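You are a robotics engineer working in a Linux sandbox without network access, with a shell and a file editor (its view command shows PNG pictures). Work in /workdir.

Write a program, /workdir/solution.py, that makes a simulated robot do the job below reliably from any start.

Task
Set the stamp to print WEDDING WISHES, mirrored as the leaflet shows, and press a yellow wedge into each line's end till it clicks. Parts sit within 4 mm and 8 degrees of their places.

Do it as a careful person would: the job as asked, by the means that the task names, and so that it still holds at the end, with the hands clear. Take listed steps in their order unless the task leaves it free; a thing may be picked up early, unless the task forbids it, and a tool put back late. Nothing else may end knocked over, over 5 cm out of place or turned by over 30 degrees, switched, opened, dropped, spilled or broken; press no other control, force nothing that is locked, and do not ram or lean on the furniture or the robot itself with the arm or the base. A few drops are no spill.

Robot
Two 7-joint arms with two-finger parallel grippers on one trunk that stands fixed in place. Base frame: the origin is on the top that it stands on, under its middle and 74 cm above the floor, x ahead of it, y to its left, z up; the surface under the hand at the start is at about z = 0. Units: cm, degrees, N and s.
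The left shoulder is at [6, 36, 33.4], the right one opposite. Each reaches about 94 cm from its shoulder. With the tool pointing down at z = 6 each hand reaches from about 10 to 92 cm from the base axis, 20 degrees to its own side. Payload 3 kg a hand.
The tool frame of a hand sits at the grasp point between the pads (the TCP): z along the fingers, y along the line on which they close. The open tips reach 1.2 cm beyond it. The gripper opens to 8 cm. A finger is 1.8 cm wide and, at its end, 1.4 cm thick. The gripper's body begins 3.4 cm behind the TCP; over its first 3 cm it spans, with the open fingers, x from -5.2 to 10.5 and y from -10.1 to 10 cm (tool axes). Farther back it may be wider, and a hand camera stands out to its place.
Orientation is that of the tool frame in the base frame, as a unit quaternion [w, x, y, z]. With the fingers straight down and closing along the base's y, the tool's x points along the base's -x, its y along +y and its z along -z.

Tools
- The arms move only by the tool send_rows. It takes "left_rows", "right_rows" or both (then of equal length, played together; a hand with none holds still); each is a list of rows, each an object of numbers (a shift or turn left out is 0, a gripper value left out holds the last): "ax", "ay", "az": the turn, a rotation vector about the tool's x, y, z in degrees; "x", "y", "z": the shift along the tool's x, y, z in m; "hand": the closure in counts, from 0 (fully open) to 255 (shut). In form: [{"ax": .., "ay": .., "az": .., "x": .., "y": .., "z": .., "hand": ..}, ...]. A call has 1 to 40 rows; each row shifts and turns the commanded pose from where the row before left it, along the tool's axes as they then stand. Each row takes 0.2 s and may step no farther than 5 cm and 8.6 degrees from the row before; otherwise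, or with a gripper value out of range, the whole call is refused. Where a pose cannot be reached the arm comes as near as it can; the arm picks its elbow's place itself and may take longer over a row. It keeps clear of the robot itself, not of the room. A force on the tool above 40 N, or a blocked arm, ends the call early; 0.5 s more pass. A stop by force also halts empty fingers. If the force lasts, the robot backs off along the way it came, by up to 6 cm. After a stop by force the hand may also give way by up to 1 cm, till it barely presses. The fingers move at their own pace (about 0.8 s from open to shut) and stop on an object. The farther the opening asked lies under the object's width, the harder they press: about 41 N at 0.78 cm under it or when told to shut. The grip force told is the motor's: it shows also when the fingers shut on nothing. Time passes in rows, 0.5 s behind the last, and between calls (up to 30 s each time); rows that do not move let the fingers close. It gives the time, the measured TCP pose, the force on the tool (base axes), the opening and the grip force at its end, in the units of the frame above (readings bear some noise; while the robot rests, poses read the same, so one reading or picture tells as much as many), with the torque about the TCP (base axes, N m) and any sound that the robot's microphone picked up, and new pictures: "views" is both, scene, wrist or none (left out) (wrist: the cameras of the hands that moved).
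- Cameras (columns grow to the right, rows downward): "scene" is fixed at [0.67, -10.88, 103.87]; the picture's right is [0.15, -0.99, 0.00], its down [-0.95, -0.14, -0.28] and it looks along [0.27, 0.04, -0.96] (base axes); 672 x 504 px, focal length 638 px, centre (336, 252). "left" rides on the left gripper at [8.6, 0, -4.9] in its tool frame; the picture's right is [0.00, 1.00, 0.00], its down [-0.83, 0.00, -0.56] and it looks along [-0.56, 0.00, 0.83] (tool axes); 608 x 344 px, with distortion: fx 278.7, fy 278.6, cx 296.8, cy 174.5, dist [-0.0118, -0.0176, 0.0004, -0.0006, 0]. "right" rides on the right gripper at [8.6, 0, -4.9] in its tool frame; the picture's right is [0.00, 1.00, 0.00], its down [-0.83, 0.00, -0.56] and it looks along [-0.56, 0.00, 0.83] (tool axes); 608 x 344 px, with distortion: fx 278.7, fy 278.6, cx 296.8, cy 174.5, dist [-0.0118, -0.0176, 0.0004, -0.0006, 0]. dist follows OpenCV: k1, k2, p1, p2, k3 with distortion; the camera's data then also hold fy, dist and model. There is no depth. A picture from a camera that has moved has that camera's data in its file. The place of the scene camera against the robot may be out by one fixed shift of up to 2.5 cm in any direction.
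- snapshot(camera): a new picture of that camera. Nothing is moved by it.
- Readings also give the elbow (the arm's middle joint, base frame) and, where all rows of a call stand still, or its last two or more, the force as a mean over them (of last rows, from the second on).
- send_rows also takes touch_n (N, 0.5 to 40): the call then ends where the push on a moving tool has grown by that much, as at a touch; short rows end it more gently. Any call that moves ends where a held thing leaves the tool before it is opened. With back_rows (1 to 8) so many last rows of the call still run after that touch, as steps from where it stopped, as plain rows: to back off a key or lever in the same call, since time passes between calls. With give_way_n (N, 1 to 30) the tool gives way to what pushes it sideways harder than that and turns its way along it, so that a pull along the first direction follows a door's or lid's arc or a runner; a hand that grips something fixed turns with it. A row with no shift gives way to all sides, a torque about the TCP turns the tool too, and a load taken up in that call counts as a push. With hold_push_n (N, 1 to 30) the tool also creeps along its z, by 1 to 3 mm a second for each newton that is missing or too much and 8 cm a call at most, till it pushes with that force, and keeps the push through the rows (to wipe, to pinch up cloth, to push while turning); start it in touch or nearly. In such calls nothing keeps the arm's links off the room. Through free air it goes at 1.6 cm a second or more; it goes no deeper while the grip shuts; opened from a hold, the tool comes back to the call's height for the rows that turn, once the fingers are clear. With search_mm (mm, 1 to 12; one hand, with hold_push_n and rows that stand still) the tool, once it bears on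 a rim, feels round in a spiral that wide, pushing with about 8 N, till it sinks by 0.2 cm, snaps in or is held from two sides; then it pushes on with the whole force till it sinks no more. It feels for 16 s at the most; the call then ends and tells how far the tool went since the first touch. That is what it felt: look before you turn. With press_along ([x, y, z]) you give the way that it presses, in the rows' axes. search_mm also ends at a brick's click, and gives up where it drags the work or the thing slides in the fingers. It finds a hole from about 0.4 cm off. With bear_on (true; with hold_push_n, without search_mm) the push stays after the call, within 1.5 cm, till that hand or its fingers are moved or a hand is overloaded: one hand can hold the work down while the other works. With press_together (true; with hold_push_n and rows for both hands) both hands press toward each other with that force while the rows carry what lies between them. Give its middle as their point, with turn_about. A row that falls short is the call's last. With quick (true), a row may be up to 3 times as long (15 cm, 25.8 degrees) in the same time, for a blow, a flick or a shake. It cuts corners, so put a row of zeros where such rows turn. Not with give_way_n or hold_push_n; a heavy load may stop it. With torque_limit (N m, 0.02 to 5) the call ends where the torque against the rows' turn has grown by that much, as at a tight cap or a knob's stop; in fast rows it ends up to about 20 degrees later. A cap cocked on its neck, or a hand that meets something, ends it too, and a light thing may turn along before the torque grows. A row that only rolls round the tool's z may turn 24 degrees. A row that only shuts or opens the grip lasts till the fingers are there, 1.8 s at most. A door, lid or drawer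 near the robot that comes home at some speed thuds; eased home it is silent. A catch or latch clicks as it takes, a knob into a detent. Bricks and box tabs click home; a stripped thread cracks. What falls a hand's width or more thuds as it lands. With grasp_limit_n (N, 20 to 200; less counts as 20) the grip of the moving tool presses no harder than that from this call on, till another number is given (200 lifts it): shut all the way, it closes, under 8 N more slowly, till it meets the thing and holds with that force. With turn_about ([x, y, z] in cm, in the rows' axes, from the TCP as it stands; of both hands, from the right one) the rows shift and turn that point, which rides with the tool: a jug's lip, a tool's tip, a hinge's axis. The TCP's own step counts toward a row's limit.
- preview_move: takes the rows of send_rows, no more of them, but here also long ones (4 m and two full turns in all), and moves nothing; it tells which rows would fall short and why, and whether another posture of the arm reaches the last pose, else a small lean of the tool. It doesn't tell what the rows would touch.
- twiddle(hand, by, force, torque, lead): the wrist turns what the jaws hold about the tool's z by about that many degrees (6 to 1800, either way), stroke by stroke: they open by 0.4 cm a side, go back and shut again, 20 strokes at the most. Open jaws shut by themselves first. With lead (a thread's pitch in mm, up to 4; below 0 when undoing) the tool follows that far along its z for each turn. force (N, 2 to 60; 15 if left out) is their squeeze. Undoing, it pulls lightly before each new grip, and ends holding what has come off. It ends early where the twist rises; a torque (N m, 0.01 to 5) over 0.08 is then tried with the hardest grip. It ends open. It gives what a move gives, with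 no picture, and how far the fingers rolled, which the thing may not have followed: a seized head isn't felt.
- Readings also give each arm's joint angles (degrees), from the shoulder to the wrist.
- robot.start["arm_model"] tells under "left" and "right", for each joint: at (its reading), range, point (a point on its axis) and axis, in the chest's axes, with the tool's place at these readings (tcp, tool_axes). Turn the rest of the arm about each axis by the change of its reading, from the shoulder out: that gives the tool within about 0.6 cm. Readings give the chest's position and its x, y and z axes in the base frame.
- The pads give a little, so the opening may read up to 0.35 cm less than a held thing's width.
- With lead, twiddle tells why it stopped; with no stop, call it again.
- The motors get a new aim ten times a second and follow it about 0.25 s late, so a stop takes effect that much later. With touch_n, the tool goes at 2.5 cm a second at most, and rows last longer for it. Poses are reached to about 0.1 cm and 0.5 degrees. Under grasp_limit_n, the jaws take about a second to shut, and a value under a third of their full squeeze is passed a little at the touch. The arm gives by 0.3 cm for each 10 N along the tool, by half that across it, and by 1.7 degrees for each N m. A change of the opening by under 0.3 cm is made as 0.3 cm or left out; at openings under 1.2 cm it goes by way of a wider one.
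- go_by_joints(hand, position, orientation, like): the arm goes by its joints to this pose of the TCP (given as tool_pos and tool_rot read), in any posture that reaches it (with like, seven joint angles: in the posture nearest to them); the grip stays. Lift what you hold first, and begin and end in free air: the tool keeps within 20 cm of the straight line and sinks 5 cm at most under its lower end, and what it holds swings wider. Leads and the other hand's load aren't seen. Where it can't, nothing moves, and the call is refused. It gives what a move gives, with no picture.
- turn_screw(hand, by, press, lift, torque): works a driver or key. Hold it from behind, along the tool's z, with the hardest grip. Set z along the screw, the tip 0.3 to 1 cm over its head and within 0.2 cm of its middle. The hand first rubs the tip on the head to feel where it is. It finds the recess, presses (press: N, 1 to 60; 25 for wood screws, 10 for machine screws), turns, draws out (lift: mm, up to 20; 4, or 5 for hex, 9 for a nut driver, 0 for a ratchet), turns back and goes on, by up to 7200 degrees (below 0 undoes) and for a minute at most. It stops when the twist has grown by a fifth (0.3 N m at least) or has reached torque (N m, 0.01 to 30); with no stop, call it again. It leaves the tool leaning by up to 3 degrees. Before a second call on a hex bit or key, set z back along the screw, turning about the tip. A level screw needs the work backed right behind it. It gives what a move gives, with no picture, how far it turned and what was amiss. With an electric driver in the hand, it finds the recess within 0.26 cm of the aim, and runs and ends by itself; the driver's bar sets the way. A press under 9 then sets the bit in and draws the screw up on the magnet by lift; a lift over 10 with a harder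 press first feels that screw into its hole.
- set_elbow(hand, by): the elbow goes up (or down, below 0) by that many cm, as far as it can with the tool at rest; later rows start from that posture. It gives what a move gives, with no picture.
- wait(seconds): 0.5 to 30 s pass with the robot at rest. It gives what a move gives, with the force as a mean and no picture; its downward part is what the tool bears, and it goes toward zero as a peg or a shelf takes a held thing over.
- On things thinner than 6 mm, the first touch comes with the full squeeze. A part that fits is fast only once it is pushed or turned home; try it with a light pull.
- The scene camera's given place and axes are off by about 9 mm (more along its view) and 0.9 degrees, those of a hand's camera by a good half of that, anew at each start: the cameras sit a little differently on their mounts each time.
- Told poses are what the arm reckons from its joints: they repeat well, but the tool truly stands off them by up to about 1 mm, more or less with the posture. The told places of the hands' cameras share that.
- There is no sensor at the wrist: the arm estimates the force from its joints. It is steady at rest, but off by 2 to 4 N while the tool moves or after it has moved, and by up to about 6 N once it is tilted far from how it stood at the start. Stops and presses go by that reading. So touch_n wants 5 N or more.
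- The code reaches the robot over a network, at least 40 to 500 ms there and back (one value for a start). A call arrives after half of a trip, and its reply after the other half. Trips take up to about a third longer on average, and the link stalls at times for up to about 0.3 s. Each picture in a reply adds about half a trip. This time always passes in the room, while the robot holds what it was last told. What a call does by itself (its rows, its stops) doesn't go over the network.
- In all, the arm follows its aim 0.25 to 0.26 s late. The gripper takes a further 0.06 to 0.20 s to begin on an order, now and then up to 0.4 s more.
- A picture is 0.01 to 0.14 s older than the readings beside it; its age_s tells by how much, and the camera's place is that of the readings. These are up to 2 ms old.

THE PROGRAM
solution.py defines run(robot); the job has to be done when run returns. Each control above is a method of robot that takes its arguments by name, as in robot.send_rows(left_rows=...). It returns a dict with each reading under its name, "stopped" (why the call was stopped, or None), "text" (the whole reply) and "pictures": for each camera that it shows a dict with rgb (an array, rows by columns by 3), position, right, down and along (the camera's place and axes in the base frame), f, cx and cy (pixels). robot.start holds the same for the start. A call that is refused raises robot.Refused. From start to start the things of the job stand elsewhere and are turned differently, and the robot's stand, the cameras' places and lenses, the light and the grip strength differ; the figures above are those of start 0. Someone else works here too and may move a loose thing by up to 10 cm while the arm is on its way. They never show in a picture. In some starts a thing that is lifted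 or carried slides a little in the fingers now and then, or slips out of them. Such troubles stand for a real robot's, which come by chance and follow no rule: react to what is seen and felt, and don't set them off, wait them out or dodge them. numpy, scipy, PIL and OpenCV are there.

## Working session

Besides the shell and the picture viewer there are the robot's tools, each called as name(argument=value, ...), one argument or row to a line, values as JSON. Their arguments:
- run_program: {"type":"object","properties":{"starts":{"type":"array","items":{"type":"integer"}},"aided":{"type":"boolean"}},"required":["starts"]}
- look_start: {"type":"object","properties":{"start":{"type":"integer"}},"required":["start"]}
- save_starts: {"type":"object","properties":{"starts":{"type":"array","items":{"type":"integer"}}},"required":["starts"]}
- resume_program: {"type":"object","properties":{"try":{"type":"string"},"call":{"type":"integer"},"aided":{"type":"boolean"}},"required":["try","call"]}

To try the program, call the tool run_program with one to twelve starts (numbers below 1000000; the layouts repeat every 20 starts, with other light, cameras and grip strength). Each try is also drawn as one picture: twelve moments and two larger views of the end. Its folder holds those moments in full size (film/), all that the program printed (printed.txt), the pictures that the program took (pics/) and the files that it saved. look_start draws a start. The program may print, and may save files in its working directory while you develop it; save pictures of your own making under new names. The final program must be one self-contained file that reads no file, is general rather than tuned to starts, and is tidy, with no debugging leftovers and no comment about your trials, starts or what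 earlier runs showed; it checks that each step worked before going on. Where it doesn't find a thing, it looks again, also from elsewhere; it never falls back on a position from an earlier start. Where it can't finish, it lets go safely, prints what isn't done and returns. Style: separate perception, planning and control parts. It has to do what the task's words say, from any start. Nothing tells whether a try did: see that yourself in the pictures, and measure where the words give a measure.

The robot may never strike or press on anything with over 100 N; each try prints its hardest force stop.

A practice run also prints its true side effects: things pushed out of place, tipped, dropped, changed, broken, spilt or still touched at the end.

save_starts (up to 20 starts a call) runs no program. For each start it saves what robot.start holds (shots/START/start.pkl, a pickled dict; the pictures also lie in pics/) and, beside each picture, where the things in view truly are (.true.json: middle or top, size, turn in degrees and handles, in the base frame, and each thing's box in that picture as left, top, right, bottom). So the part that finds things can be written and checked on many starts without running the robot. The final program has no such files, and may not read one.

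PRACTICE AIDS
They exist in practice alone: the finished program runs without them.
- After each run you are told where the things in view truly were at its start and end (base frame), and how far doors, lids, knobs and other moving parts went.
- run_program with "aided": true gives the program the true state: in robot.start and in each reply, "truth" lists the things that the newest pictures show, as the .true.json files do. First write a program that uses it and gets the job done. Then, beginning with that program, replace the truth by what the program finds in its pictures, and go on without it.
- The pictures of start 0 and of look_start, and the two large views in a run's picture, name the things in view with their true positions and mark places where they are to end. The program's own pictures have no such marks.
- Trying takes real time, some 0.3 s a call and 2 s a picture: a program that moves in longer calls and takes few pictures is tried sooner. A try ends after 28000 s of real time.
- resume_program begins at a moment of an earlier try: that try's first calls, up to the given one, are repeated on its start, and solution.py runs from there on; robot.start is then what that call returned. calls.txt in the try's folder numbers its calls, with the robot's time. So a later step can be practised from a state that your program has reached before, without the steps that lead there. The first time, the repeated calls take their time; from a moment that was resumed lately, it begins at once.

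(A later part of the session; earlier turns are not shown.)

```bash
cd /workdir; cat > dev/truth.py <<'E'
import json,glob,pickle
for s in range(20):
    seen={}
    for f in glob.glob(f'shots/{s}/pics/*.true.json'):
        for t in json.load(open(f))['things']:
            seen[(t['name'],tuple(t['centre']))]=t
    d=pickle.load(open(f'shots/{s}/start.pkl','rb'))
    print('==',s,len(seen),d['left_tool_pos'],d['right_tool_pos'],d['chest position'],d['pictures']['scene']['position'], d['pictures']['left']['f'],d['pictures']['right']['f'])
    out=[]
    for k in sorted(seen):
        t=seen[k]
        n=t['name'].replace('letter ','').replace(' block','').replace('locking ','').replace('type ','')
        ex={a:b for a,b in t.items() if a not in('name','centre','size','yaw','tilt','foot_top_z','box')}
        out.append(f"{n}({t['centre'][0]},{t['centre'][1]},{t['centre'][2]};{t.get('yaw')}"+(f" TILT{t['tilt']} {t['size']}" if t['tilt'] else '')+(str(ex) if ex else '')+")")
    print(' '.join(out))
E
python3 dev/truth.py
```

```text
== 0 16 [48.51, -2.46, 31.08] [37.75, -48.99, 33.34] [-0.02, 0.0, 33.41] [  0.67 -10.88 103.87] 278.7 278.7
d(34.8,15.3,1.5;56.0) d(36.4,-50.7,1.5;-88.0) e(23.9,28.9,1.1;70.0) e(31.4,31.6,1.1;175.0) g(43.0,13.5,1.5;-97.0) h(36.1,-43.7,1.5;-91.0) i(25.1,11.5,1.5;-99.0) i(25.9,23.4,1.5;47.0) n(35.9,-36.7,1.5;-84.0) s(29.4,-51.0,1.5;-79.0) s(33.8,22.7,1.5;135.0) w(29.2,-44.0,1.5;-84.0) w(47.6,-46.3,1.5;24.0) wedge(28.9,-37.0,1.3;-88.0) wedge(43.0,6.5,1.3;-90.0) holder(35.3,-11.7,1.4;-175.0)
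== 1 16 [65.21, 11.29, 27.12] [52.05, -32.1, 27.21] [0.01, -0.0, 33.4] [ -1.06 -10.02 105.37] 278.7 278.7
d(36.0,-41.5,1.5;-90.0) d(38.2,24.2,1.5;88.0) e(28.7,32.1,1.5;-134.0) e(38.5,32.6,1.5;166.0) g(43.2,21.7,1.5;-95.0) h(36.0,-34.5,1.5;-93.0) i(32.5,16.0,1.5;87.0) i(32.9,24.5,1.5;18.0) n(36.0,-27.5,1.5;-86.0) s(29.0,-41.5,1.5;-81.0) s(29.0,21.6,1.5;-91.0) w(29.0,-34.5,1.5;-86.0) w(43.8,-50.8,1.1;-44.0) wedge(29.0,-27.5,1.3;-90.0) wedge(43.4,14.7,1.3;-88.0) holder(37.7,-6.9,1.4;109.0)
== 2 16 [54.46, 16.9, 26.97] [45.69, -16.3, 34.22] [0.03, 0.0, 33.41] [ -8.52 -31.39  88.93] 278.7 278.7
d(24.8,52.8,1.1;32.0) d(34.3,-32.2,1.5;-99.0) e(23.6,42.9,1.5;86.0) e(28.5,29.0,1.5;-70.0) g(41.4,33.3,1.5;-97.0) h(35.4,-25.3,1.5;-102.0) i(23.1,28.2,1.5;-75.0) i(35.5,31.6,1.5;83.0) n(36.4,-18.4,1.5;-95.0) s(27.4,-31.1,1.5;-90.0) s(36.5,49.6,1.1;-152.0) w(28.4,-24.2,1.5;-95.0) w(45.5,-27.0,1.5;-35.0) wedge(29.5,-17.3,1.3;-99.0) wedge(41.4,26.3,1.3;-90.0) holder(29.4,2.8,1.4;-94.0)
== 3 16 [56.5, 32.45, 27.75] [60.05, -24.07, 27.53] [-0.0, 0.0, 33.39] [  3.75  -6.64 102.6 ] 278.7 278.7
d(30.8,27.2,1.5;62.0) d(34.9,-31.3,1.5;-88.0) e(21.8,27.0,1.1;18.0) e(24.5,33.2,1.5;-165.0) g(43.0,33.5,1.5;-97.0) h(34.7,-24.3,1.5;-91.0) i(34.0,41.9,1.5;-45.0) i(36.6,35.5,1.5;-1.0) n(34.5,-17.3,1.5;-84.0) s(27.9,-31.5,1.5;-79.0) s(28.3,52.6,1.1;160.0) w(27.7,-24.5,1.5;-84.0) w(40.9,-29.4,1.5;49.0) wedge(27.5,-17.5,1.3;-88.0) wedge(43.0,26.5,1.3;-90.0) holder(34.2,6.2,1.4;94.0)
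== 4 16 [41.01, 1.6, 34.07] [45.84, -35.03, 30.0] [-0.02, 0.0, 33.39] [ -1.6  -10.54 103.31] 278.7 278.7
d(36.0,-46.5,1.5;-90.0) d(37.9,21.8,1.5;152.0) e(27.1,14.8,1.5;169.0) e(32.0,11.1,1.5;-112.0) g(43.0,18.5,1.5;-97.0) h(36.0,-39.5,1.5;-93.0) i(28.6,28.5,1.5;-173.0) i(29.2,36.8,1.1;55.0) n(36.0,-32.5,1.5;-86.0) s(29.0,-46.5,1.5;-81.0) s(36.7,33.6,1.1;36.0) w(29.0,-39.5,1.5;-86.0) w(51.3,-41.2,1.1;-170.0) wedge(29.0,-32.5,1.3;-90.0) wedge(43.0,11.5,1.3;-90.0) holder(29.1,-7.0,1.4;34.0)
== 5 16 [44.71, 18.85, 35.33] [44.99, -18.18, 32.11] [-0.0, 0.0, 33.4] [ 9.24 72.84 78.16] 278.7 278.7
d(27.3,34.8,1.5;15.0) d(36.0,-31.5,1.5;-90.0) e(28.4,49.3,1.1;-104.0) e(31.0,29.9,1.5;-40.0) g(43.0,33.5,1.5;-97.0) h(36.0,-24.5,1.5;-93.0) i(24.7,38.7,1.5;175.0) i(28.2,44.5,1.5;-143.0) n(36.0,-17.5,1.5;-86.0) s(27.1,27.0,1.5;1.0) s(29.0,-31.5,1.5;-81.0) w(29.0,-24.5,1.5;-86.0) w(40.9,-41.6,1.1;33.0) wedge(29.0,-17.5,1.3;-90.0) wedge(43.0,26.5,1.3;-90.0) holder(38.5,1.7,1.4;37.0)
== 6 16 [47.18, 30.12, 35.31] [47.21, -11.22, 34.96] [0.01, -0.01, 33.4] [  5.3    2.29 103.08] 278.7 278.7
d(30.6,31.8,1.5;70.0) d(35.8,-26.0,1.5;-84.0) e(31.4,36.8,1.5;-15.0) e(32.9,46.1,1.5;70.0) g(43.9,37.6,1.5;-94.0) h(35.1,-19.0,1.5;-87.0) i(26.2,47.6,1.5;171.0) i(37.2,56.1,1.1;157.0) n(34.3,-12.1,1.5;-80.0) s(28.9,-26.7,1.5;-75.0) s(29.1,43.0,1.5;-98.0) w(28.1,-19.8,1.5;-80.0) w(39.7,-22.9,1.5;170.0) wedge(27.4,-12.8,1.3;-84.0) wedge(44.3,30.6,1.3;-87.0) holder(37.7,6.5,1.4;72.0)
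== 7 16 [46.64, 13.33, 34.45] [46.5, -25.36, 35.2] [-0.0, 0.01, 33.4] [ -2.68  15.28 102.26] 278.7 278.7
d(35.3,-38.3,1.5;-92.0) d(38.2,46.1,1.1;169.0) e(26.4,39.3,1.5;111.0) e(37.7,23.5,1.5;-115.0) g(43.0,28.5,1.5;-97.0) h(35.5,-31.3,1.5;-95.0) i(19.6,38.8,0.9;7.0 TILT90 [1.8, 2.2, 2.2]) i(36.0,33.9,1.5;-167.0) n(35.7,-24.3,1.5;-88.0) s(28.3,-38.1,1.5;-83.0) s(33.7,23.9,1.5;103.0) w(28.5,-31.1,1.5;-88.0) w(51.2,-32.1,1.1;142.0) wedge(28.7,-24.1,1.3;-92.0) wedge(43.0,21.5,1.3;-90.0) holder(37.7,-0.9,1.4;33.0)
== 8 16 [62.65, -3.2, 26.86] [44.92, -45.04, 34.06] [-0.0, 0.01, 33.4] [  8.3  -19.18 101.97] 278.7 278.7
d(33.1,26.3,1.5;50.0) d(36.4,-45.4,1.5;-82.0) e(24.9,12.7,1.5;-22.0) e(28.5,35.3,1.1;-10.0) g(41.7,14.8,1.5;-106.0) h(35.5,-38.4,1.5;-85.0) i(23.4,35.5,1.1;-113.0) i(29.5,13.1,1.5;-64.0) n(34.5,-31.5,1.5;-78.0) s(27.1,27.8,1.5;137.0) s(29.5,-46.3,1.5;-73.0) w(28.5,-39.4,1.5;-78.0) w(40.4,-43.4,1.5;19.0) wedge(27.6,-32.5,1.3;-82.0) wedge(40.6,7.8,1.3;-99.0) holder(35.3,-12.2,1.4;-36.0)
== 9 16 [55.68, -5.86, 29.11] [40.43, -44.25, 35.17] [-0.01, 0.0, 33.4] [ -6.45 -65.5   83.88] 278.7 278.7
d(24.9,21.7,1.5;-104.0) d(34.2,-51.8,1.5;-91.0) e(19.7,6.7,1.1;-174.0) e(36.7,21.1,1.5;103.0) g(43.0,13.5,1.5;-97.0) h(34.3,-44.8,1.5;-94.0) i(23.3,31.4,1.1;-129.0) i(28.1,8.1,1.5;159.0) n(34.5,-37.8,1.5;-87.0) s(27.2,-51.7,1.5;-82.0) s(35.9,15.6,1.5;132.0) w(27.3,-44.7,1.5;-87.0) w(42.2,-51.2,1.5;38.0) wedge(27.5,-37.7,1.3;-91.0) wedge(43.0,6.5,1.3;-90.0) holder(27.3,-9.2,1.4;-168.0)
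== 10 16 [47.03, 12.08, 32.49] [45.57, -32.61, 34.03] [0.01, -0.01, 33.39] [ -5.54   6.94 104.15] 278.7 278.7
d(24.4,38.8,1.1;117.0) d(36.0,-41.5,1.5;-90.0) e(34.2,18.1,1.5;93.0) e(35.4,40.5,1.1;-126.0) g(43.0,23.5,1.5;-97.0) h(36.0,-34.5,1.5;-93.0) i(25.5,28.4,1.5;28.0) i(27.3,18.3,1.5;-69.0) n(36.0,-27.5,1.5;-86.0) s(29.0,-41.5,1.5;-81.0) s(30.6,32.6,1.5;3.0) w(29.0,-34.5,1.5;-86.0) w(36.6,-49.8,1.1;28.0) wedge(29.0,-27.5,1.3;-90.0) wedge(43.0,16.5,1.3;-90.0) holder(37.1,-3.1,1.4;44.0)
== 11 16 [41.02, 0.12, 33.4] [41.9, -48.96, 35.15] [0.0, 0.01, 33.4] [ -1.58 -15.48  99.3 ] 278.7 278.7
d(32.5,11.0,1.5;-65.0) d(36.4,-47.9,1.5;-88.0) e(30.7,22.1,1.5;178.0) e(35.0,15.2,1.5;-94.0) g(43.0,18.5,1.5;-97.0) h(36.1,-40.9,1.5;-91.0) i(24.8,17.6,1.5;144.0) i(39.3,25.2,1.5;-24.0) n(35.9,-33.9,1.5;-84.0) s(25.4,12.1,1.5;-104.0) s(29.4,-48.2,1.5;-79.0) w(29.1,-41.2,1.5;-84.0) w(42.6,-44.7,1.5;99.0) wedge(28.9,-34.2,1.3;-88.0) wedge(43.0,11.5,1.3;-90.0) holder(29.9,-8.2,1.4;-4.0)
== 12 16 [61.93, 2.96, 27.99] [45.57, -39.97, 28.98] [-0.02, -0.01, 33.41] [  7.1  -66.01  77.02] 278.7 278.7
d(34.3,-42.9,1.5;-95.0) d(38.5,42.4,1.1;75.0) e(28.0,32.6,1.5;-44.0) e(37.7,26.9,1.5;-95.0) g(43.0,23.5,1.5;-97.0) h(34.9,-35.9,1.5;-98.0) i(21.8,33.6,1.1;-166.0) i(39.2,19.4,1.5;168.0) n(35.5,-29.0,1.5;-91.0) s(27.3,-42.3,1.5;-86.0) s(33.0,20.6,1.5;-92.0) w(27.9,-35.4,1.5;-91.0) w(41.1,-43.9,1.5;168.0) wedge(28.5,-28.4,1.3;-95.0) wedge(43.0,16.5,1.3;-90.0) holder(27.1,-9.3,1.4;95.0)
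== 13 16 [40.72, 4.97, 32.29] [41.55, -35.63, 29.19] [-0.01, 0.02, 33.4] [ -2.18   2.22 106.52] 278.7 278.7
d(26.7,22.6,1.5;-163.0) d(29.7,-45.8,1.5;-93.0) e(19.0,31.7,1.5;-51.0) e(33.9,42.7,1.1;112.0) g(36.6,22.1,1.5;-97.0) h(30.1,-38.8,1.5;-96.0) i(20.0,27.2,1.5;109.0) i(24.8,42.6,1.1;104.0) n(30.5,-31.8,1.5;-89.0) s(22.7,-45.4,1.5;-84.0) s(24.8,28.9,1.5;-139.0) w(23.1,-38.4,1.5;-89.0) w(38.8,-41.8,1.5;-64.0) wedge(23.6,-31.4,1.3;-93.0) wedge(36.6,15.1,1.3;-90.0) holder(32.5,-13.5,1.4;-61.0)
== 14 16 [55.48, 28.87, 28.18] [52.66, -21.45, 24.66] [-0.0, 0.0, 33.4] [-2.75 -6.01 96.01] 278.7 278.7
d(35.9,-32.0,1.5;-84.0) d(36.0,33.5,1.5;-81.0) e(25.1,29.2,1.5;-127.0) e(38.5,41.3,1.5;97.0) g(43.0,33.5,1.5;-97.0) h(35.2,-25.0,1.5;-87.0) i(31.2,29.3,1.5;-147.0) i(36.2,26.9,1.5;-54.0) n(34.4,-18.0,1.5;-80.0) s(21.7,34.6,1.1;93.0) s(29.0,-32.7,1.5;-75.0) w(28.2,-25.7,1.5;-80.0) w(39.3,-18.6,1.5;102.0) wedge(27.5,-18.8,1.3;-84.0) wedge(43.0,26.5,1.3;-90.0) holder(28.4,4.1,1.4;-28.0)
== 15 16 [58.38, 5.68, 26.03] [47.56, -31.79, 34.25] [-0.02, 0.01, 33.41] [ -0.4  -3.7 101.4] 278.7 278.7
d(25.1,31.5,1.5;79.0) d(35.0,-42.7,1.5;-93.0) e(27.0,39.5,1.1;113.0) e(32.3,38.4,1.1;23.0) g(43.0,23.5,1.5;-97.0) h(35.4,-35.7,1.5;-96.0) i(21.0,16.7,1.1;-147.0) i(26.6,24.3,1.5;39.0) n(35.7,-28.8,1.5;-89.0) s(28.0,-42.4,1.5;-84.0) s(39.1,32.1,1.5;-115.0) w(28.4,-35.4,1.5;-89.0) w(51.3,-34.4,1.1;-53.0) wedge(28.7,-28.4,1.3;-93.0) wedge(43.0,16.5,1.3;-90.0) holder(34.0,-6.5,1.4;48.0)
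== 16 16 [59.05, 3.61, 25.52] [37.69, -30.59, 32.33] [0.0, 0.0, 33.39] [  5.83   7.56 104.25] 278.7 278.7
d(35.8,-44.9,1.5;-85.0) d(36.0,23.5,1.5;-81.0) e(26.9,18.5,1.5;54.0) e(37.9,17.1,1.5;-132.0) g(43.0,23.5,1.5;-97.0) h(35.2,-37.9,1.5;-88.0) i(24.8,30.1,1.5;-73.0) n(34.6,-30.9,1.5;-81.0) s(21.6,34.3,1.1;-144.0) s(28.9,-45.5,1.5;-76.0) w(28.2,-38.5,1.5;-81.0) w(39.8,-33.7,1.5;-17.0) wedge(27.6,-31.6,1.3;-85.0) wedge(43.0,16.5,1.3;-90.0) stamp leaflet(61.3,-8.0,13.3;-88.0) holder(32.1,-8.3,1.4;-160.0)
== 17 16 [66.08, -0.75, 29.61] [38.96, -36.95, 30.15] [0.02, -0.01, 33.41] [ -4.85 -67.14  73.37] 278.7 278.7
d(35.7,-46.2,1.5;-89.0) d(38.9,15.6,1.5;116.0) e(20.6,27.5,1.1;113.0) e(30.4,42.4,1.1;139.0) g(43.0,23.5,1.5;-97.0) h(35.6,-39.2,1.5;-92.0) i(26.0,33.6,1.5;-127.0) i(32.7,17.0,1.5;0.0) n(35.4,-32.2,1.5;-85.0) s(23.4,42.4,1.1;-63.0) s(28.7,-46.4,1.5;-80.0) w(28.6,-39.4,1.5;-85.0) w(39.5,-45.2,1.5;145.0) wedge(28.4,-32.4,1.3;-89.0) wedge(43.0,16.5,1.3;-90.0) holder(28.5,-12.1,1.4;-173.0)
== 18 16 [56.09, 9.2, 27.68] [45.62, -32.39, 33.2] [-0.01, -0.01, 33.42] [ -4.41 -68.16  70.51] 278.7 278.7
d(34.8,-43.7,1.5;-96.0) d(37.3,41.0,1.1;-115.0) e(31.4,40.1,1.1;-127.0) g(42.5,23.0,1.5;-97.0) h(35.5,-36.7,1.5;-99.0) i(30.2,16.0,1.5;-54.0) i(35.8,25.5,1.5;107.0) n(36.2,-29.8,1.5;-92.0) s(27.3,20.4,1.5;-128.0) s(27.9,-43.0,1.5;-87.0) w(28.6,-36.0,1.5;-92.0) w(40.6,-44.6,1.5;-5.0) wedge(29.3,-29.1,1.3;-96.0) wedge(42.5,16.0,1.3;-90.0) stamp leaflet(61.8,-5.4,13.3;-92.0) holder(37.9,-8.4,1.4;44.0)
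== 19 16 [59.8, 25.99, 28.79] [45.53, -16.82, 34.38] [0.0, 0.0, 33.41] [  9.43 -68.74  61.56] 278.7 278.7
d(34.2,-32.3,1.5;-96.0) d(34.9,28.7,1.5;101.0) e(24.6,27.1,1.5;-79.0) e(25.2,31.3,1.5;156.0) g(43.0,33.5,1.5;-97.0) h(35.0,-25.3,1.5;-99.0) i(24.4,41.4,1.5;-91.0) i(26.2,37.2,1.5;35.0) n(35.8,-18.4,1.5;-92.0) s(27.3,-31.5,1.5;-87.0) s(27.6,53.0,1.1;164.0) w(28.1,-24.6,1.5;-92.0) w(41.3,-35.3,1.5;91.0) wedge(28.9,-17.6,1.3;-96.0) wedge(43.0,26.5,1.3;-90.0) holder(29.0,3.6,1.4;-164.0)
```

View /workdir/runs/002_start1/pics/000_scene.png

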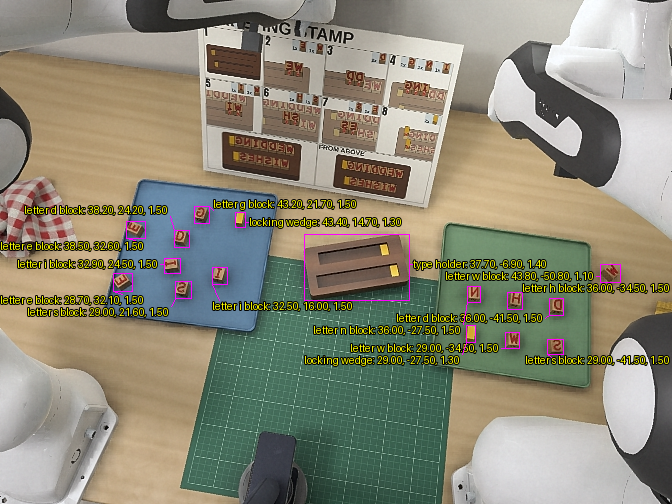

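```bash
cd /workdir; cat > dev/lib0.py <<'E'
import numpy as np, pickle, json
from scipy.spatial.transform import Rotation as Rot
def pose(r,h):
    q=r[h+'_tool_rot']
    return np.array(r[h+'_tool_pos'],float), Rot.from_quat([q[1],q[2],q[3],q[0]]).as_matrix()
def down(yaw=0,pitch=0):
    # pitch>0: camera looks more steeply down
    R0=np.diag([-1.,1,-1])
    return Rot.from_euler('z',yaw,degrees=True).as_matrix()@R0@Rot.from_euler('y',pitch,degrees=True).as_matrix()
class A:
    def __init__(s,robot): s.robot=robot; s.r=robot.start; s.n=0
    def rows(s,h,p,R,step=4.0,astep=8.0,hand=None):
        p0,R0=pose(s.r,h)
        rv=Rot.from_matrix(R0.T@R).as_rotvec(degrees=True)
        n=int(max(1,np.ceil(np.linalg.norm(p-p0)/step),np.ceil(np.linalg.norm(rv)/astep)))
        rows=[];Rc=R0
        for i in range(n):
            d=Rc.T@(p-p0)/n/100
            row=dict(x=d[0],y=d[1],z=d[2],ax=rv[0]/n,ay=rv[1]/n,az=rv[2]/n)
            row={k:float(v) for k,v in row.items()}
            if hand is not None: row['hand']=hand
            rows.append(row)
            Rc=Rc@Rot.from_rotvec(rv/n,degrees=True).as_matrix()
        return rows
    def move(s,h,p,R,step=4.0,hand=None,**k):
        p=np.array(p,float)
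        s.r=s.robot.send_rows(**{h+'_rows':s.rows(h,p,R,step,hand=hand)},**k)
        p1,R1=pose(s.r,h)
        print(h,'->',p.round(2),'err',(p1-p).round(2),Rot.from_matrix(R.T@R1).as_rotvec(degrees=True).round(2),s.r['stopped'],'t',s.r['time'],'F',s.r[h+'_wrist_force'],'j',s.r[h+'_joint angles'],'open',s.r[h+'_opening'])
        return s.r
    def snap(s,h,name=None):
        r=s.robot.snapshot(camera=h)
        s.n+=1
        pickle.dump(r,open(f'{name or "snap%d"%s.n}.pkl','wb'))
        return r
    def campose(s,h,cam,yaw,pitch,**k):
        R=down(yaw,pitch)
        return s.move(h,np.array(cam)-R@np.array([8.6,0,-4.9]),R,**k)
E
cat dev/lib0.py > solution.py; cat >> solution.py <<'E'
def run(robot):
    a=A(robot)
    T=robot.start['truth']
    print(T if not isinstance(T,list) else T[:2])
    a.move('left',[45,25,30],down())
    a.campose('left',[33,22,32],0,34); r=a.snap('left'); print(r['text']); print(r.keys())
    a.campose('right',[35,-38,32],0,34); a.snap('right')
    a.campose('right',[35,-38,18],0,34); a.snap('right')
    a.campose('right',[35,-38,32],0,34)
    a.campose('left',[37.7,-6.9,25],0,34); a.snap('left')
    a.campose('left',[37.7,-6.9,16],0,34); a.snap('left')
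    a.move('left',[37.7,-6.9,8],down()); a.snap('left')
    a.move('left',[37.7,-6.9,8],down(-71)); a.snap('left')
    a.move('left',[37.7,-6.9,18],down()); a.snap('left')
    a.move('left',[42,-8,22],down(0,-20)); a.snap('left')
    a.move('left',[42,2,22],down(0,-20)); a.snap('left')
    a.move('left',[42,-18,22],down(0,-20)); a.snap('left')
    a.move('left',[36,24,8],down()); a.snap('left')
    a.snap('scene')
E
```

```text
(no output)
```

run_program(
  starts=[1],
  aided=true,
)

```text
start 1: the program ran to its end; ended at 26 s after 27 calls; force stops 0; side effects: none; picture: runs/003_start1/film.png
truly, at the start (base frame, cm): type holder middle [37.7, -6.9, 1.4], turned 109.0 degrees; letter w block middle [29.0, -34.5, 1.5], turned -86.0 degrees; letter e block middle [38.5, 32.6, 1.5], turned 166.0 degrees; letter d block middle [36.0, -41.5, 1.5], turned -90.0 degrees; letter d block middle [38.2, 24.2, 1.5], turned 88.0 degrees; letter i block middle [32.5, 16.0, 1.5], turned 87.0 degrees; letter n block middle [36.0, -27.5, 1.5], turned -86.0 degrees; letter g block middle [43.2, 21.7, 1.5], turned -95.0 degrees; letter w block middle [43.8, -50.8, 1.1], turned -44.0 degrees; letter i block middle [32.9, 24.5, 1.5], turned 18.0 degrees; letter s block middle [29.0, -41.5, 1.5], turned -81.0 degrees; letter h block middle [36.0, -34.5, 1.5], turned -93.0 degrees; letter e block middle [28.7, 32.1, 1.5], turned -134.0 degrees; letter s block middle [29.0, 21.6, 1.5], turned -91.0 degrees; locking wedge middle [43.4, 14.7, 1.3], turned -88.0 degrees; locking wedge middle [29.0, -27.5, 1.3], turned -90.0 degrees
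truly, at the end (base frame, cm): type holder middle [37.7, -6.9, 1.4], turned 109.0 degrees; letter w block middle [29.0, -34.5, 1.5], turned -86.0 degrees; letter e block middle [38.5, 32.6, 1.5], turned 166.0 degrees; letter d block middle [36.0, -41.5, 1.5], turned -90.0 degrees; letter d block middle [38.2, 24.2, 1.5], turned 88.0 degrees; letter i block middle [32.5, 16.0, 1.5], turned 87.0 degrees; letter n block middle [36.0, -27.5, 1.5], turned -86.0 degrees; letter g block middle [43.2, 21.7, 1.5], turned -95.0 degrees; letter w block middle [43.8, -50.8, 1.1], turned -44.0 degrees; letter i block middle [32.9, 24.5, 1.5], turned 18.0 degrees; letter s block middle [29.0, -41.5, 1.5], turned -81.0 degrees; letter h block middle [36.0, -34.5, 1.5], turned -93.0 degrees; letter e block middle [28.7, 32.1, 1.5], turned -134.0 degrees; letter s block middle [29.0, 21.6, 1.5], turned -91.0 degrees; locking wedge middle [43.4, 14.7, 1.3], turned -88.0 degrees; locking wedge middle [29.0, -27.5, 1.3], turned -90.0 degrees
e holder', 'centre': [37.7, -6.9, 1.4], 'size': [17.0, 8.8, 2.7], 'yaw': 109.0, 'tilt': 0, 'foot_top_z': [0.0, 2.7]}, {'name': 'letter w block', 'centre': [29.0, -34.5, 1.5], 'size': [1.8, 2.2, 2.2], 'yaw': -86.0, 'tilt': 0, 'foot_top_z': [0.4, 2.6]}]
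left -> [45. 25. 30.] err [-0.05 -0.03 -0.05] [ 0.11 -0.11 -0.11] None t 2.1 F [2.5, 0.2, -0.4] j [11.0, -22.8, 4.7, 147.4, 2.2, 55.2, 14.1] open 7.99
left -> [37.39 22.   23.13] err [-0.01  0.01  0.07] [-0.11  0.19 -0.03] None t 3.6 F [2.1, 1.7, 0.5] j [13.7, -6.8, 4.7, 140.6, 10.7, 79.3, 13.1] open 7.99
taken
dict_keys(['stopped', 'text', 'taken', 'truth', 'pictures'])
right -> [ 39.39 -38.    23.13] err [-0.03 -0.02  0.03] [ 0.03 -0.17 -0.11] None t 5.3 F [0.3, 0.3, 0.9] j [-3.0, -7.3, 0.4, 141.0, -1.5, 80.2, -2.0] open 7.99
right -> [ 39.39 -38.     9.13] err [-0.04 -0.03 -0.08] [ 0.14  0.19 -0.08] None t 6.7 F [-0.7, 1.0, 1.6] j [-3.0, 11.6, 0.3, 144.1, -2.0, 58.5, -1.3] open 7.99
right -> [ 39.39 -38.    23.13] err [-0.02 -0.01  0.09] [-0.1  -0.17  0.33] None t 8.2 F [-0.5, 1.4, 0.4] j [-2.9, -7.5, 0.2, 141.0, -1.3, 80.2, -1.7] open 7.99
left -> [42.09 -6.9  16.13] err [-0.12 -0.03 -0.05] [-0.22 -0.17 -0.07] None t 10.5 F [1.1, 1.5, 1.1] j [28.8, 29.6, 15.9, 104.0, 15.8, 73.2, 36.3] open 7.99
left -> [42.09 -6.9   7.13] err [ 0.06 -0.02  0.08] [ 0.15 -0.03  0.29] None t 11.7 F [1.4, 1.1, 1.7] j [29.6, 38.9, 15.1, 103.5, 14.9, 64.7, 33.8] open 7.99
left -> [37.7 -6.9  8. ] err [ 0.05 -0.07 -0.04] [-0.11  0.46 -0.23] None t 13.4 F [2.5, 0.8, -1.2] j [47.6, 23.2, 5.5, 130.0, -4.2, 27.2, 56.5] open 7.99
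left -> [37.7 -6.9  8. ] err [-0.04  0.06 -0.03] [-0.28  0.2   0.45] None t 15.9 F [0.2, 0.5, -0.7] j [33.8, 24.3, 18.3, 130.0, -16.8, 27.9, -5.9] open 7.99
left -> [37.7 -6.9 18. ] err [-0.01  0.06 -0.05] [ 0.34 -0.34 -0.57] None t 18.4 F [0.3, 0.6, -1.5] j [41.7, 10.3, 11.7, 130.7, -3.2, 38.8, 56.4] open 7.99
left -> [42. -8. 22.] err [ 0.06 -0.05  0.  ] [0.15 0.3  0.21] None t 19.7 F [-0.4, 0.6, -1.5] j [46.4, 8.2, 6.3, 129.4, -30.4, 33.9, 76.5] open 7.99
left -> [42.  2. 22.] err [-0.06  0.06 -0.02] [ 0.11  0.08 -0.02] None t 21.0 F [0.4, -1.9, -2.2] j [41.4, -3.5, 3.0, 145.2, -30.9, 27.1, 70.6] open 7.99
left -> [ 42. -18.  22.] err [ 0.02  0.06 -0.12] [-0.49 -0.04 -0.15] None t 22.8 F [1.1, 5.2, -1.6] j [52.8, 20.8, 6.8, 110.7, -30.0, 42.5, 80.4] open 7.99
left -> [36. 24.  8.] err [ 0.14 -0.1  -0.09] [0.34 0.   0.  ] None t 26.0 F [0.8, -0.8, 0.2] j [26.8, 0.7, -4.6, 169.0, 1.6, 10.2, 20.6] open 7.99
```

```bash
cd /workdir; ls -R runs/003_start1; cat runs/003_start1/calls.txt | cut -c1-200; cat runs/003_start1/pics/*left.json | head -c 600; cat > dev/grid.py <<'E'
import sys,cv2,numpy as np
def grid(files,out,cols=2,scale=1.0,label=True):
    ims=[]
    for f in files:
        im=cv2.imread(f) if isinstance(f,str) else f
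        if scale!=1: im=cv2.resize(im,None,fx=scale,fy=scale,interpolation=cv2.INTER_CUBIC if scale>1 else cv2.INTER_AREA)
        if label and isinstance(f,str): cv2.putText(im,f.split('/')[-1][:-4],(3,14),0,.5,(0,0,255),1)
        ims.append(im)
    H=max(i.shape[0] for i in ims);W=max(i.shape[1] for i in ims)
    rows=-(-len(ims)//cols)
    m=np.zeros((rows*H,cols*W,3),np.uint8)
    for k,i in enumerate(ims):
        m[k//cols*H:k//cols*H+i.shape[0],k%cols*W:k%cols*W+i.shape[1]]=i
    cv2.imwrite(out,m)
if __name__=='__main__':
    grid(sys.argv[4:],sys.argv[1],int(sys.argv[2]),float(sys.argv[3]))
E
python3 dev/grid.py tmp/a.png 2 1 $(ls runs/003_start1/pics/*.png | grep -v 000_ | head -8);python3 dev/grid.py tmp/b.png 2 1.3 $(ls runs/003_start1/pics/*.png | grep -v 000_ | tail -5 | head -4)
```

```text
runs/003_start1:
calls.txt
film
film.png
pics
printed.txt
snap1.pkl
snap10.pkl
snap11.pkl
snap12.pkl
snap13.pkl
snap2.pkl
snap3.pkl
snap4.pkl
snap5.pkl
snap6.pkl
snap7.pkl
snap8.pkl
snap9.pkl
solution.py

runs/003_start1/film:
00_0s.png
01_5s.png
02_5s.png
03_10s.png
04_16s.png
05_16s.png
06_21s.png
07_21s.png
08_26s.png
09_26s.png
10_26s.png
11_26s.png

runs/003_start1/pics:
000_left.json
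000_left.png
000_right.json
000_right.png
000_scene.json
000_scene.png
003_left.json
003_left.png
006_right.json
006_right.png
008_right.json
008_right.png
012_left.json
012_left.png
014_left.json
014_left.png
016_left.json
016_left.png
019_left.json
019_left.png
021_left.json
021_left.png
023_left.json
023_left.png
026_left.json
026_left.png
028_left.json
028_left.png
031_left.json
031_left.png
032_scene.json
032_scene.png
1 2.1 s send_rows
2 3.6 s send_rows
3 3.7 s snapshot
4 5.3 s send_rows
5 5.3 s snapshot
6 6.7 s send_rows
7 6.8 s snapshot
8 8.2 s send_rows
9 10.5 s send_rows
10 10.5 s snapshot
11 11.7 s send_rows
12 11.8 s snapshot
13 13.4 s send_rows
14 13.5 s snapshot
15 15.9 s send_rows
16 16.0 s snapshot
17 18.4 s send_rows
18 18.4 s snapshot
19 19.7 s send_rows
20 19.8 s snapshot
21 21.0 s send_rows
22 21.0 s snapshot
23 22.8 s send_rows
24 22.9 s snapshot
25 26.0 s send_rows
26 26.1 s snapshot
27 26.2 s snapshot
{"position": [56.63, 11.33, 32.0], "right": [-0.0008, 1.0, -0.0007], "down": [0.8263, 0.0011, 0.5634], "along": [0.5634, -0.0002, -0.8263], "f": 278.7, "cx": 296.8, "cy": 174.5, "fy": 278.6, "dist": [-0.0118, -0.0176, 0.0004, -0.0006, 0], "model": "radial", "age_s": 0.025}{"position": [33.07, 22.02, 32.05], "right": [-0.0, 1.0, 0.0025], "down": [1.0, 0.0, 0.001], "along": [0.001, 0.0025, -1.0], "f": 278.7, "cx": 296.8, "cy": 174.5, "fy": 278.6, "dist": [-0.0118, -0.0176, 0.0004, -0.0006, 0], "model": "radial", "age_s": 0.022}{"position": [37.63, -6.9, 24.91], "right": [0.0023, 1.0, 0.0017], "d
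```

View /workdir/tmp/a.png

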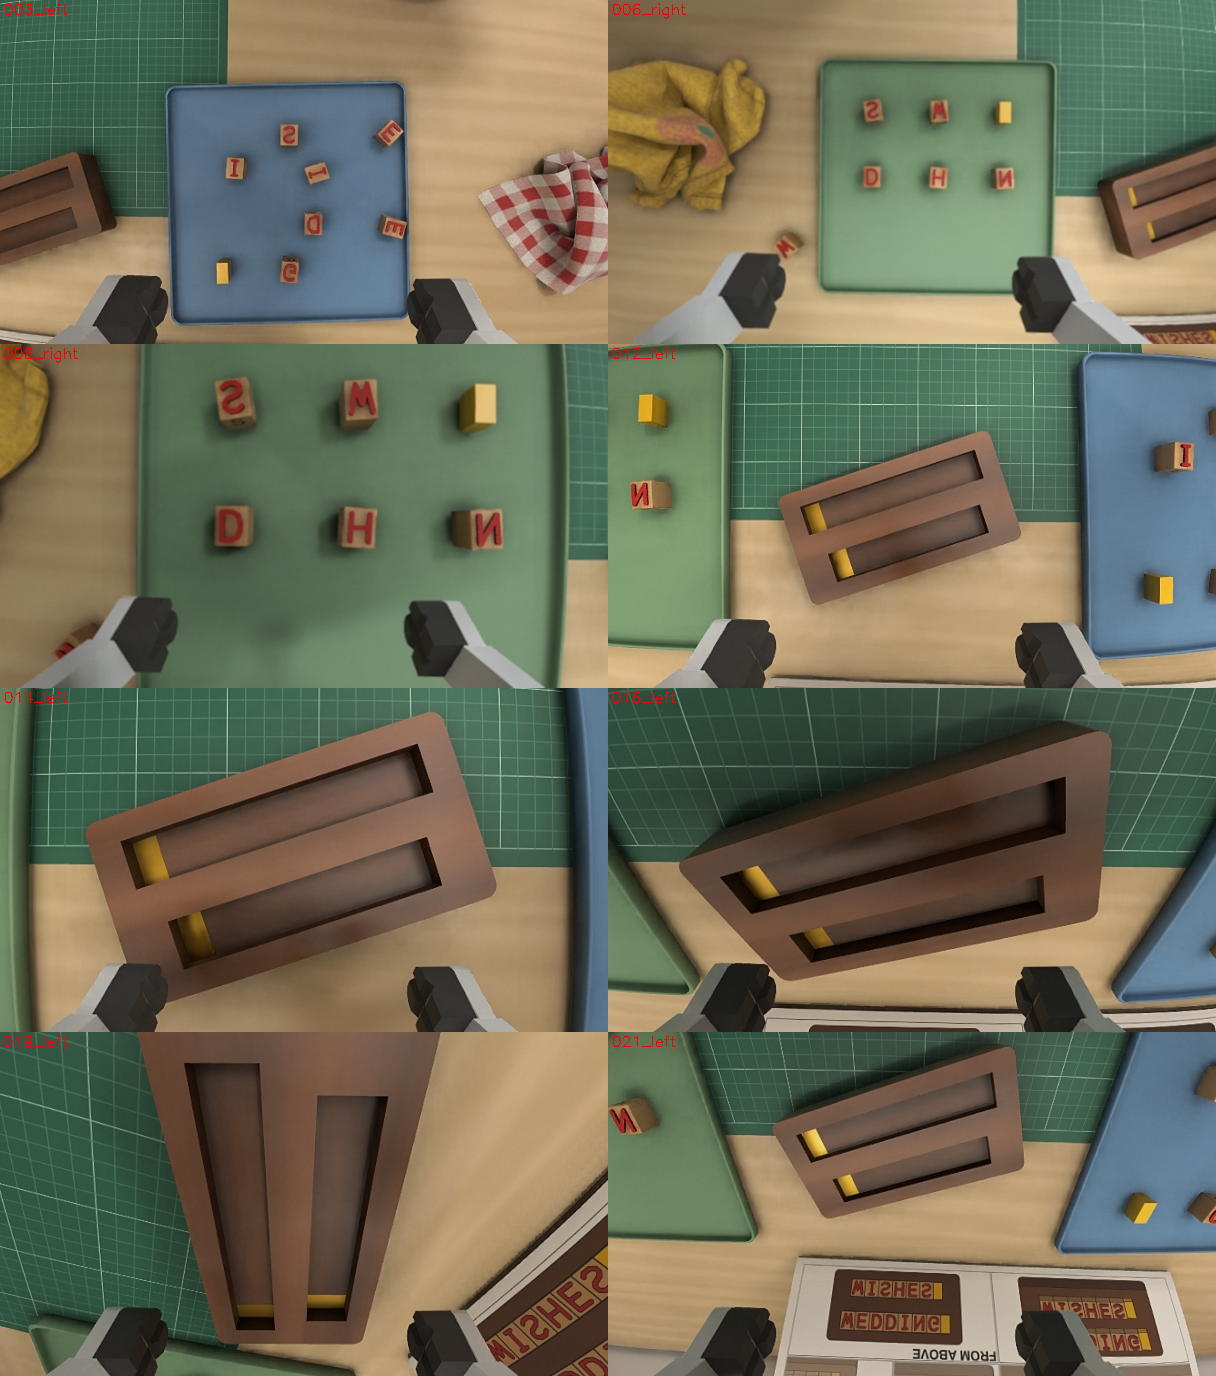

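View /workdir/tmp/b.png

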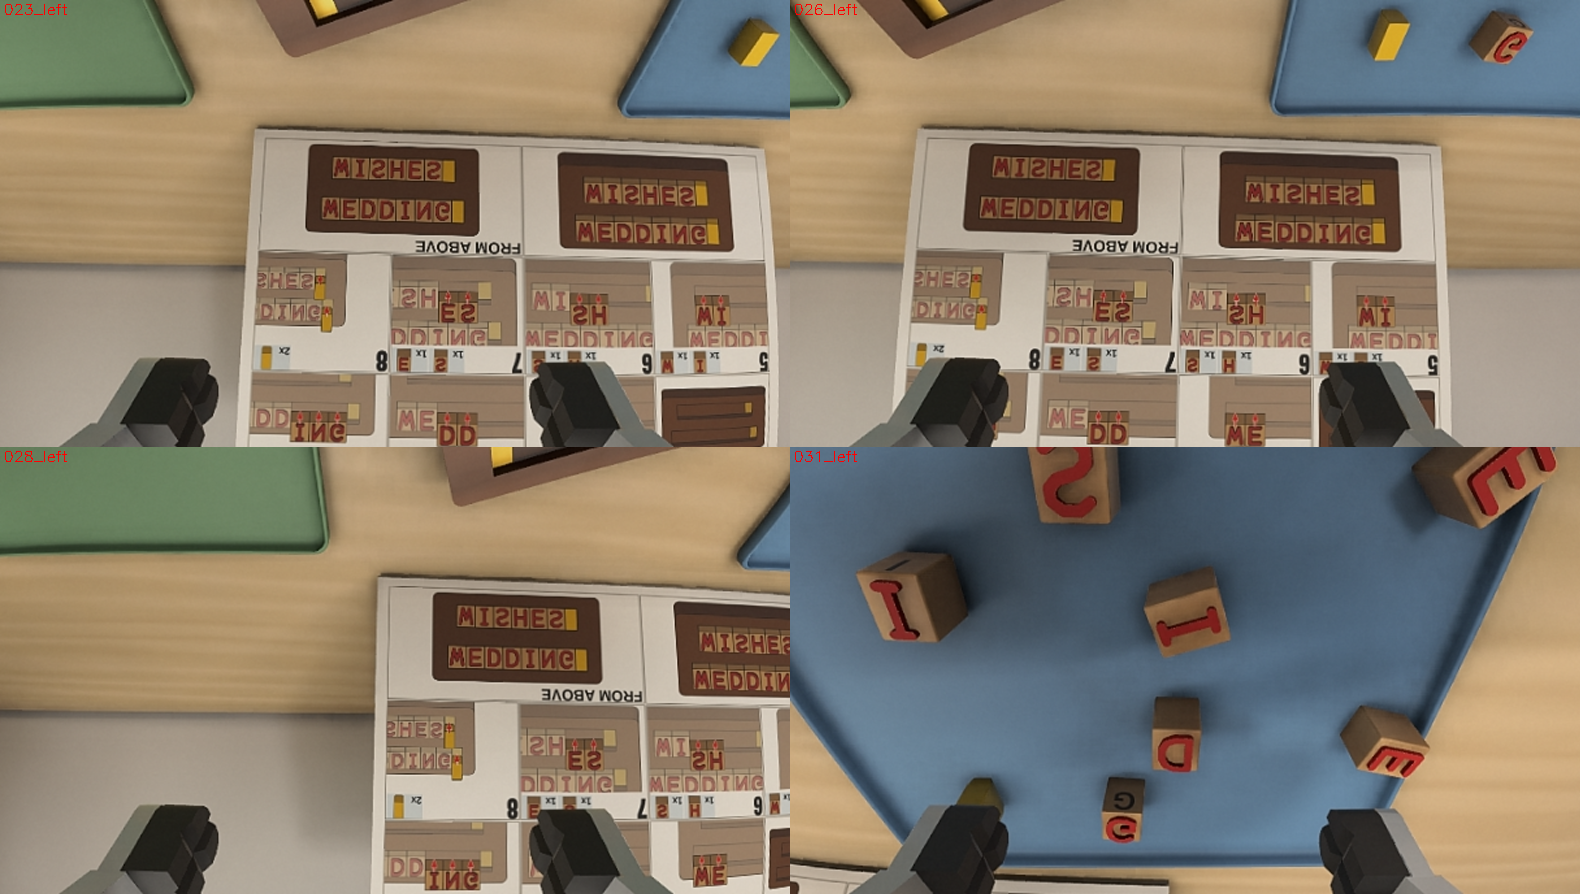

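View /workdir/runs/003_start1/film.png

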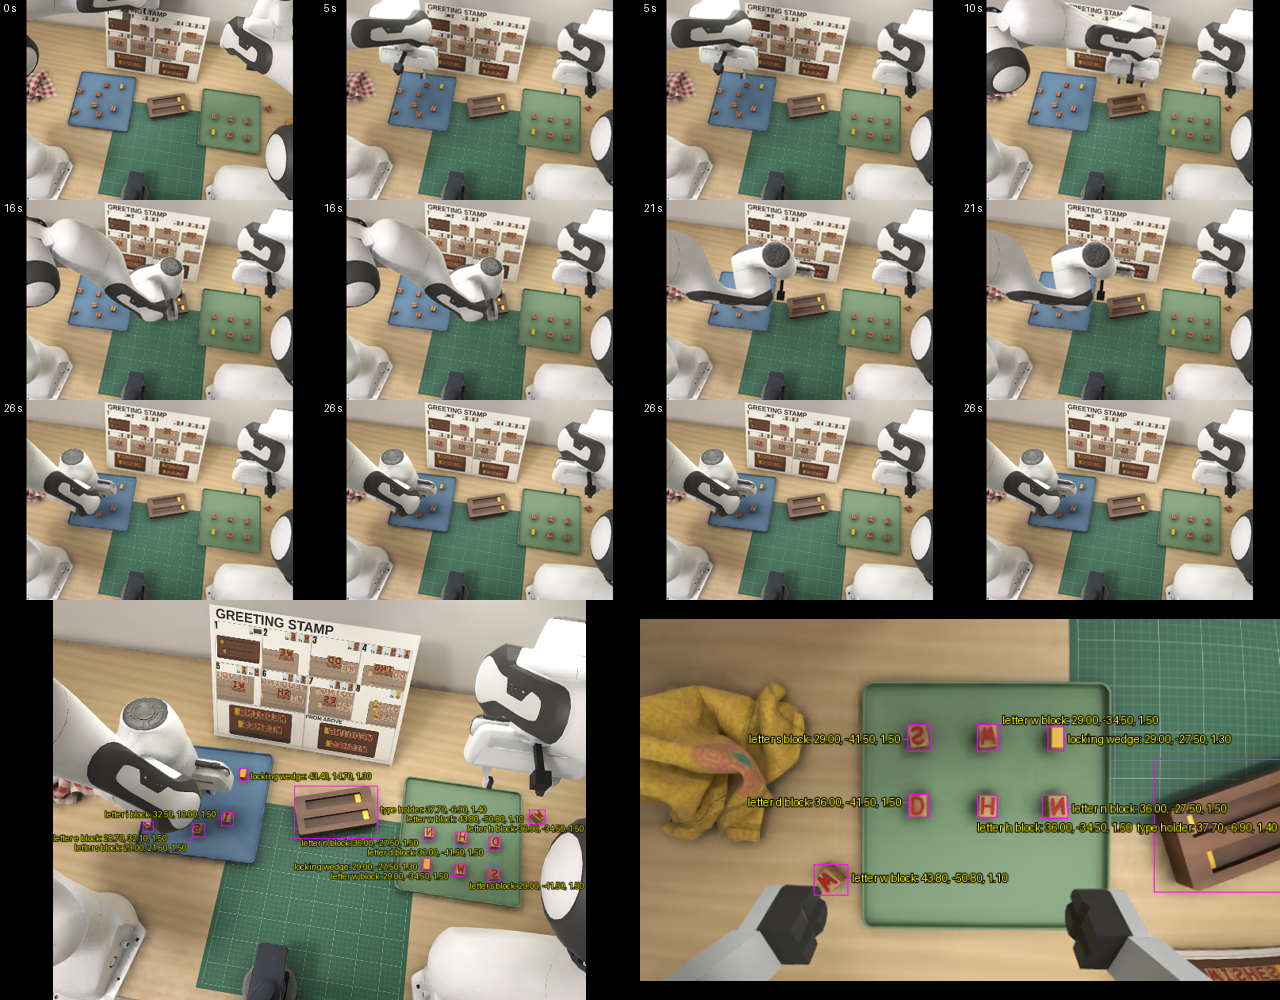

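```bash
cd /workdir; cat > dev/geo.py <<'E'
import numpy as np, cv2, pickle
from scipy.spatial.transform import Rotation as Rot
def load(f):
    r=pickle.load(open(f,'rb')); return list(r['pictures'].values())[0]
def proj(p,X):
    R=np.array([p['right'],p['down'],p['along']],float)
    c=(X-np.array(p['position']))@R.T
    x=c[...,0]/c[...,2];y=c[...,1]/c[...,2]
    k=p.get('dist',np.zeros(5));r2=x*x+y*y
    g=1+k[0]*r2+k[1]*r2*r2+k[4]*r2**3
    xd=x*g+2*k[2]*x*y+k[3]*(r2+2*x*x);yd=y*g+k[2]*(r2+2*y*y)+2*k[3]*x*y
    return np.stack([p['f']*xd+p['cx'],p.get('fy',p['f'])*yd+p['cy']],-1)
def rect(p,o,u,v,w,h,s):
    a,b=np.meshgrid((np.arange(int(w*s))+.5)/s-w/2,(np.arange(int(h*s))+.5)/s-h/2)
    X=np.array(o)+a[...,None]*np.array(u)+b[...,None]*np.array(v)
    uv=proj(p,X).astype(np.float32)
    return cv2.remap(p['rgb'],uv[...,0],uv[...,1],cv2.INTER_CUBIC)
E
cat > dev/t1.py <<'E'
import sys; sys.path.insert(0,'dev')
from geo import *
from grid import grid
a=np.radians(109);u=np.array([np.cos(a),np.sin(a),0]);v=np.array([np.sin(a),-np.cos(a),0])
ims=[]
for n in (5,6,7):
    p=load(f'runs/003_start1/snap{n}.pkl')
    im=rect(p,[37.7,-6.9,2.7],u,v,20,10,50)[...,::-1].copy()
    for i in range(21): cv2.line(im,(i*50,0),(i*50,12),(255,255,255))
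    for i in range(11): cv2.line(im,(0,i*50),(12,i*50),(255,255,255))
    ims.append(im)
grid(ims,'tmp/a.png',1)
p=load('runs/003_start1/snap9.pkl')
cv2.imwrite('tmp/b.png',cv2.resize(p['rgb'][::-1,::-1][:260,:450,::-1],None,fx=3,fy=3,interpolation=cv2.INTER_CUBIC))
E
python3 dev/t1.py
```

```text
(no output)
```

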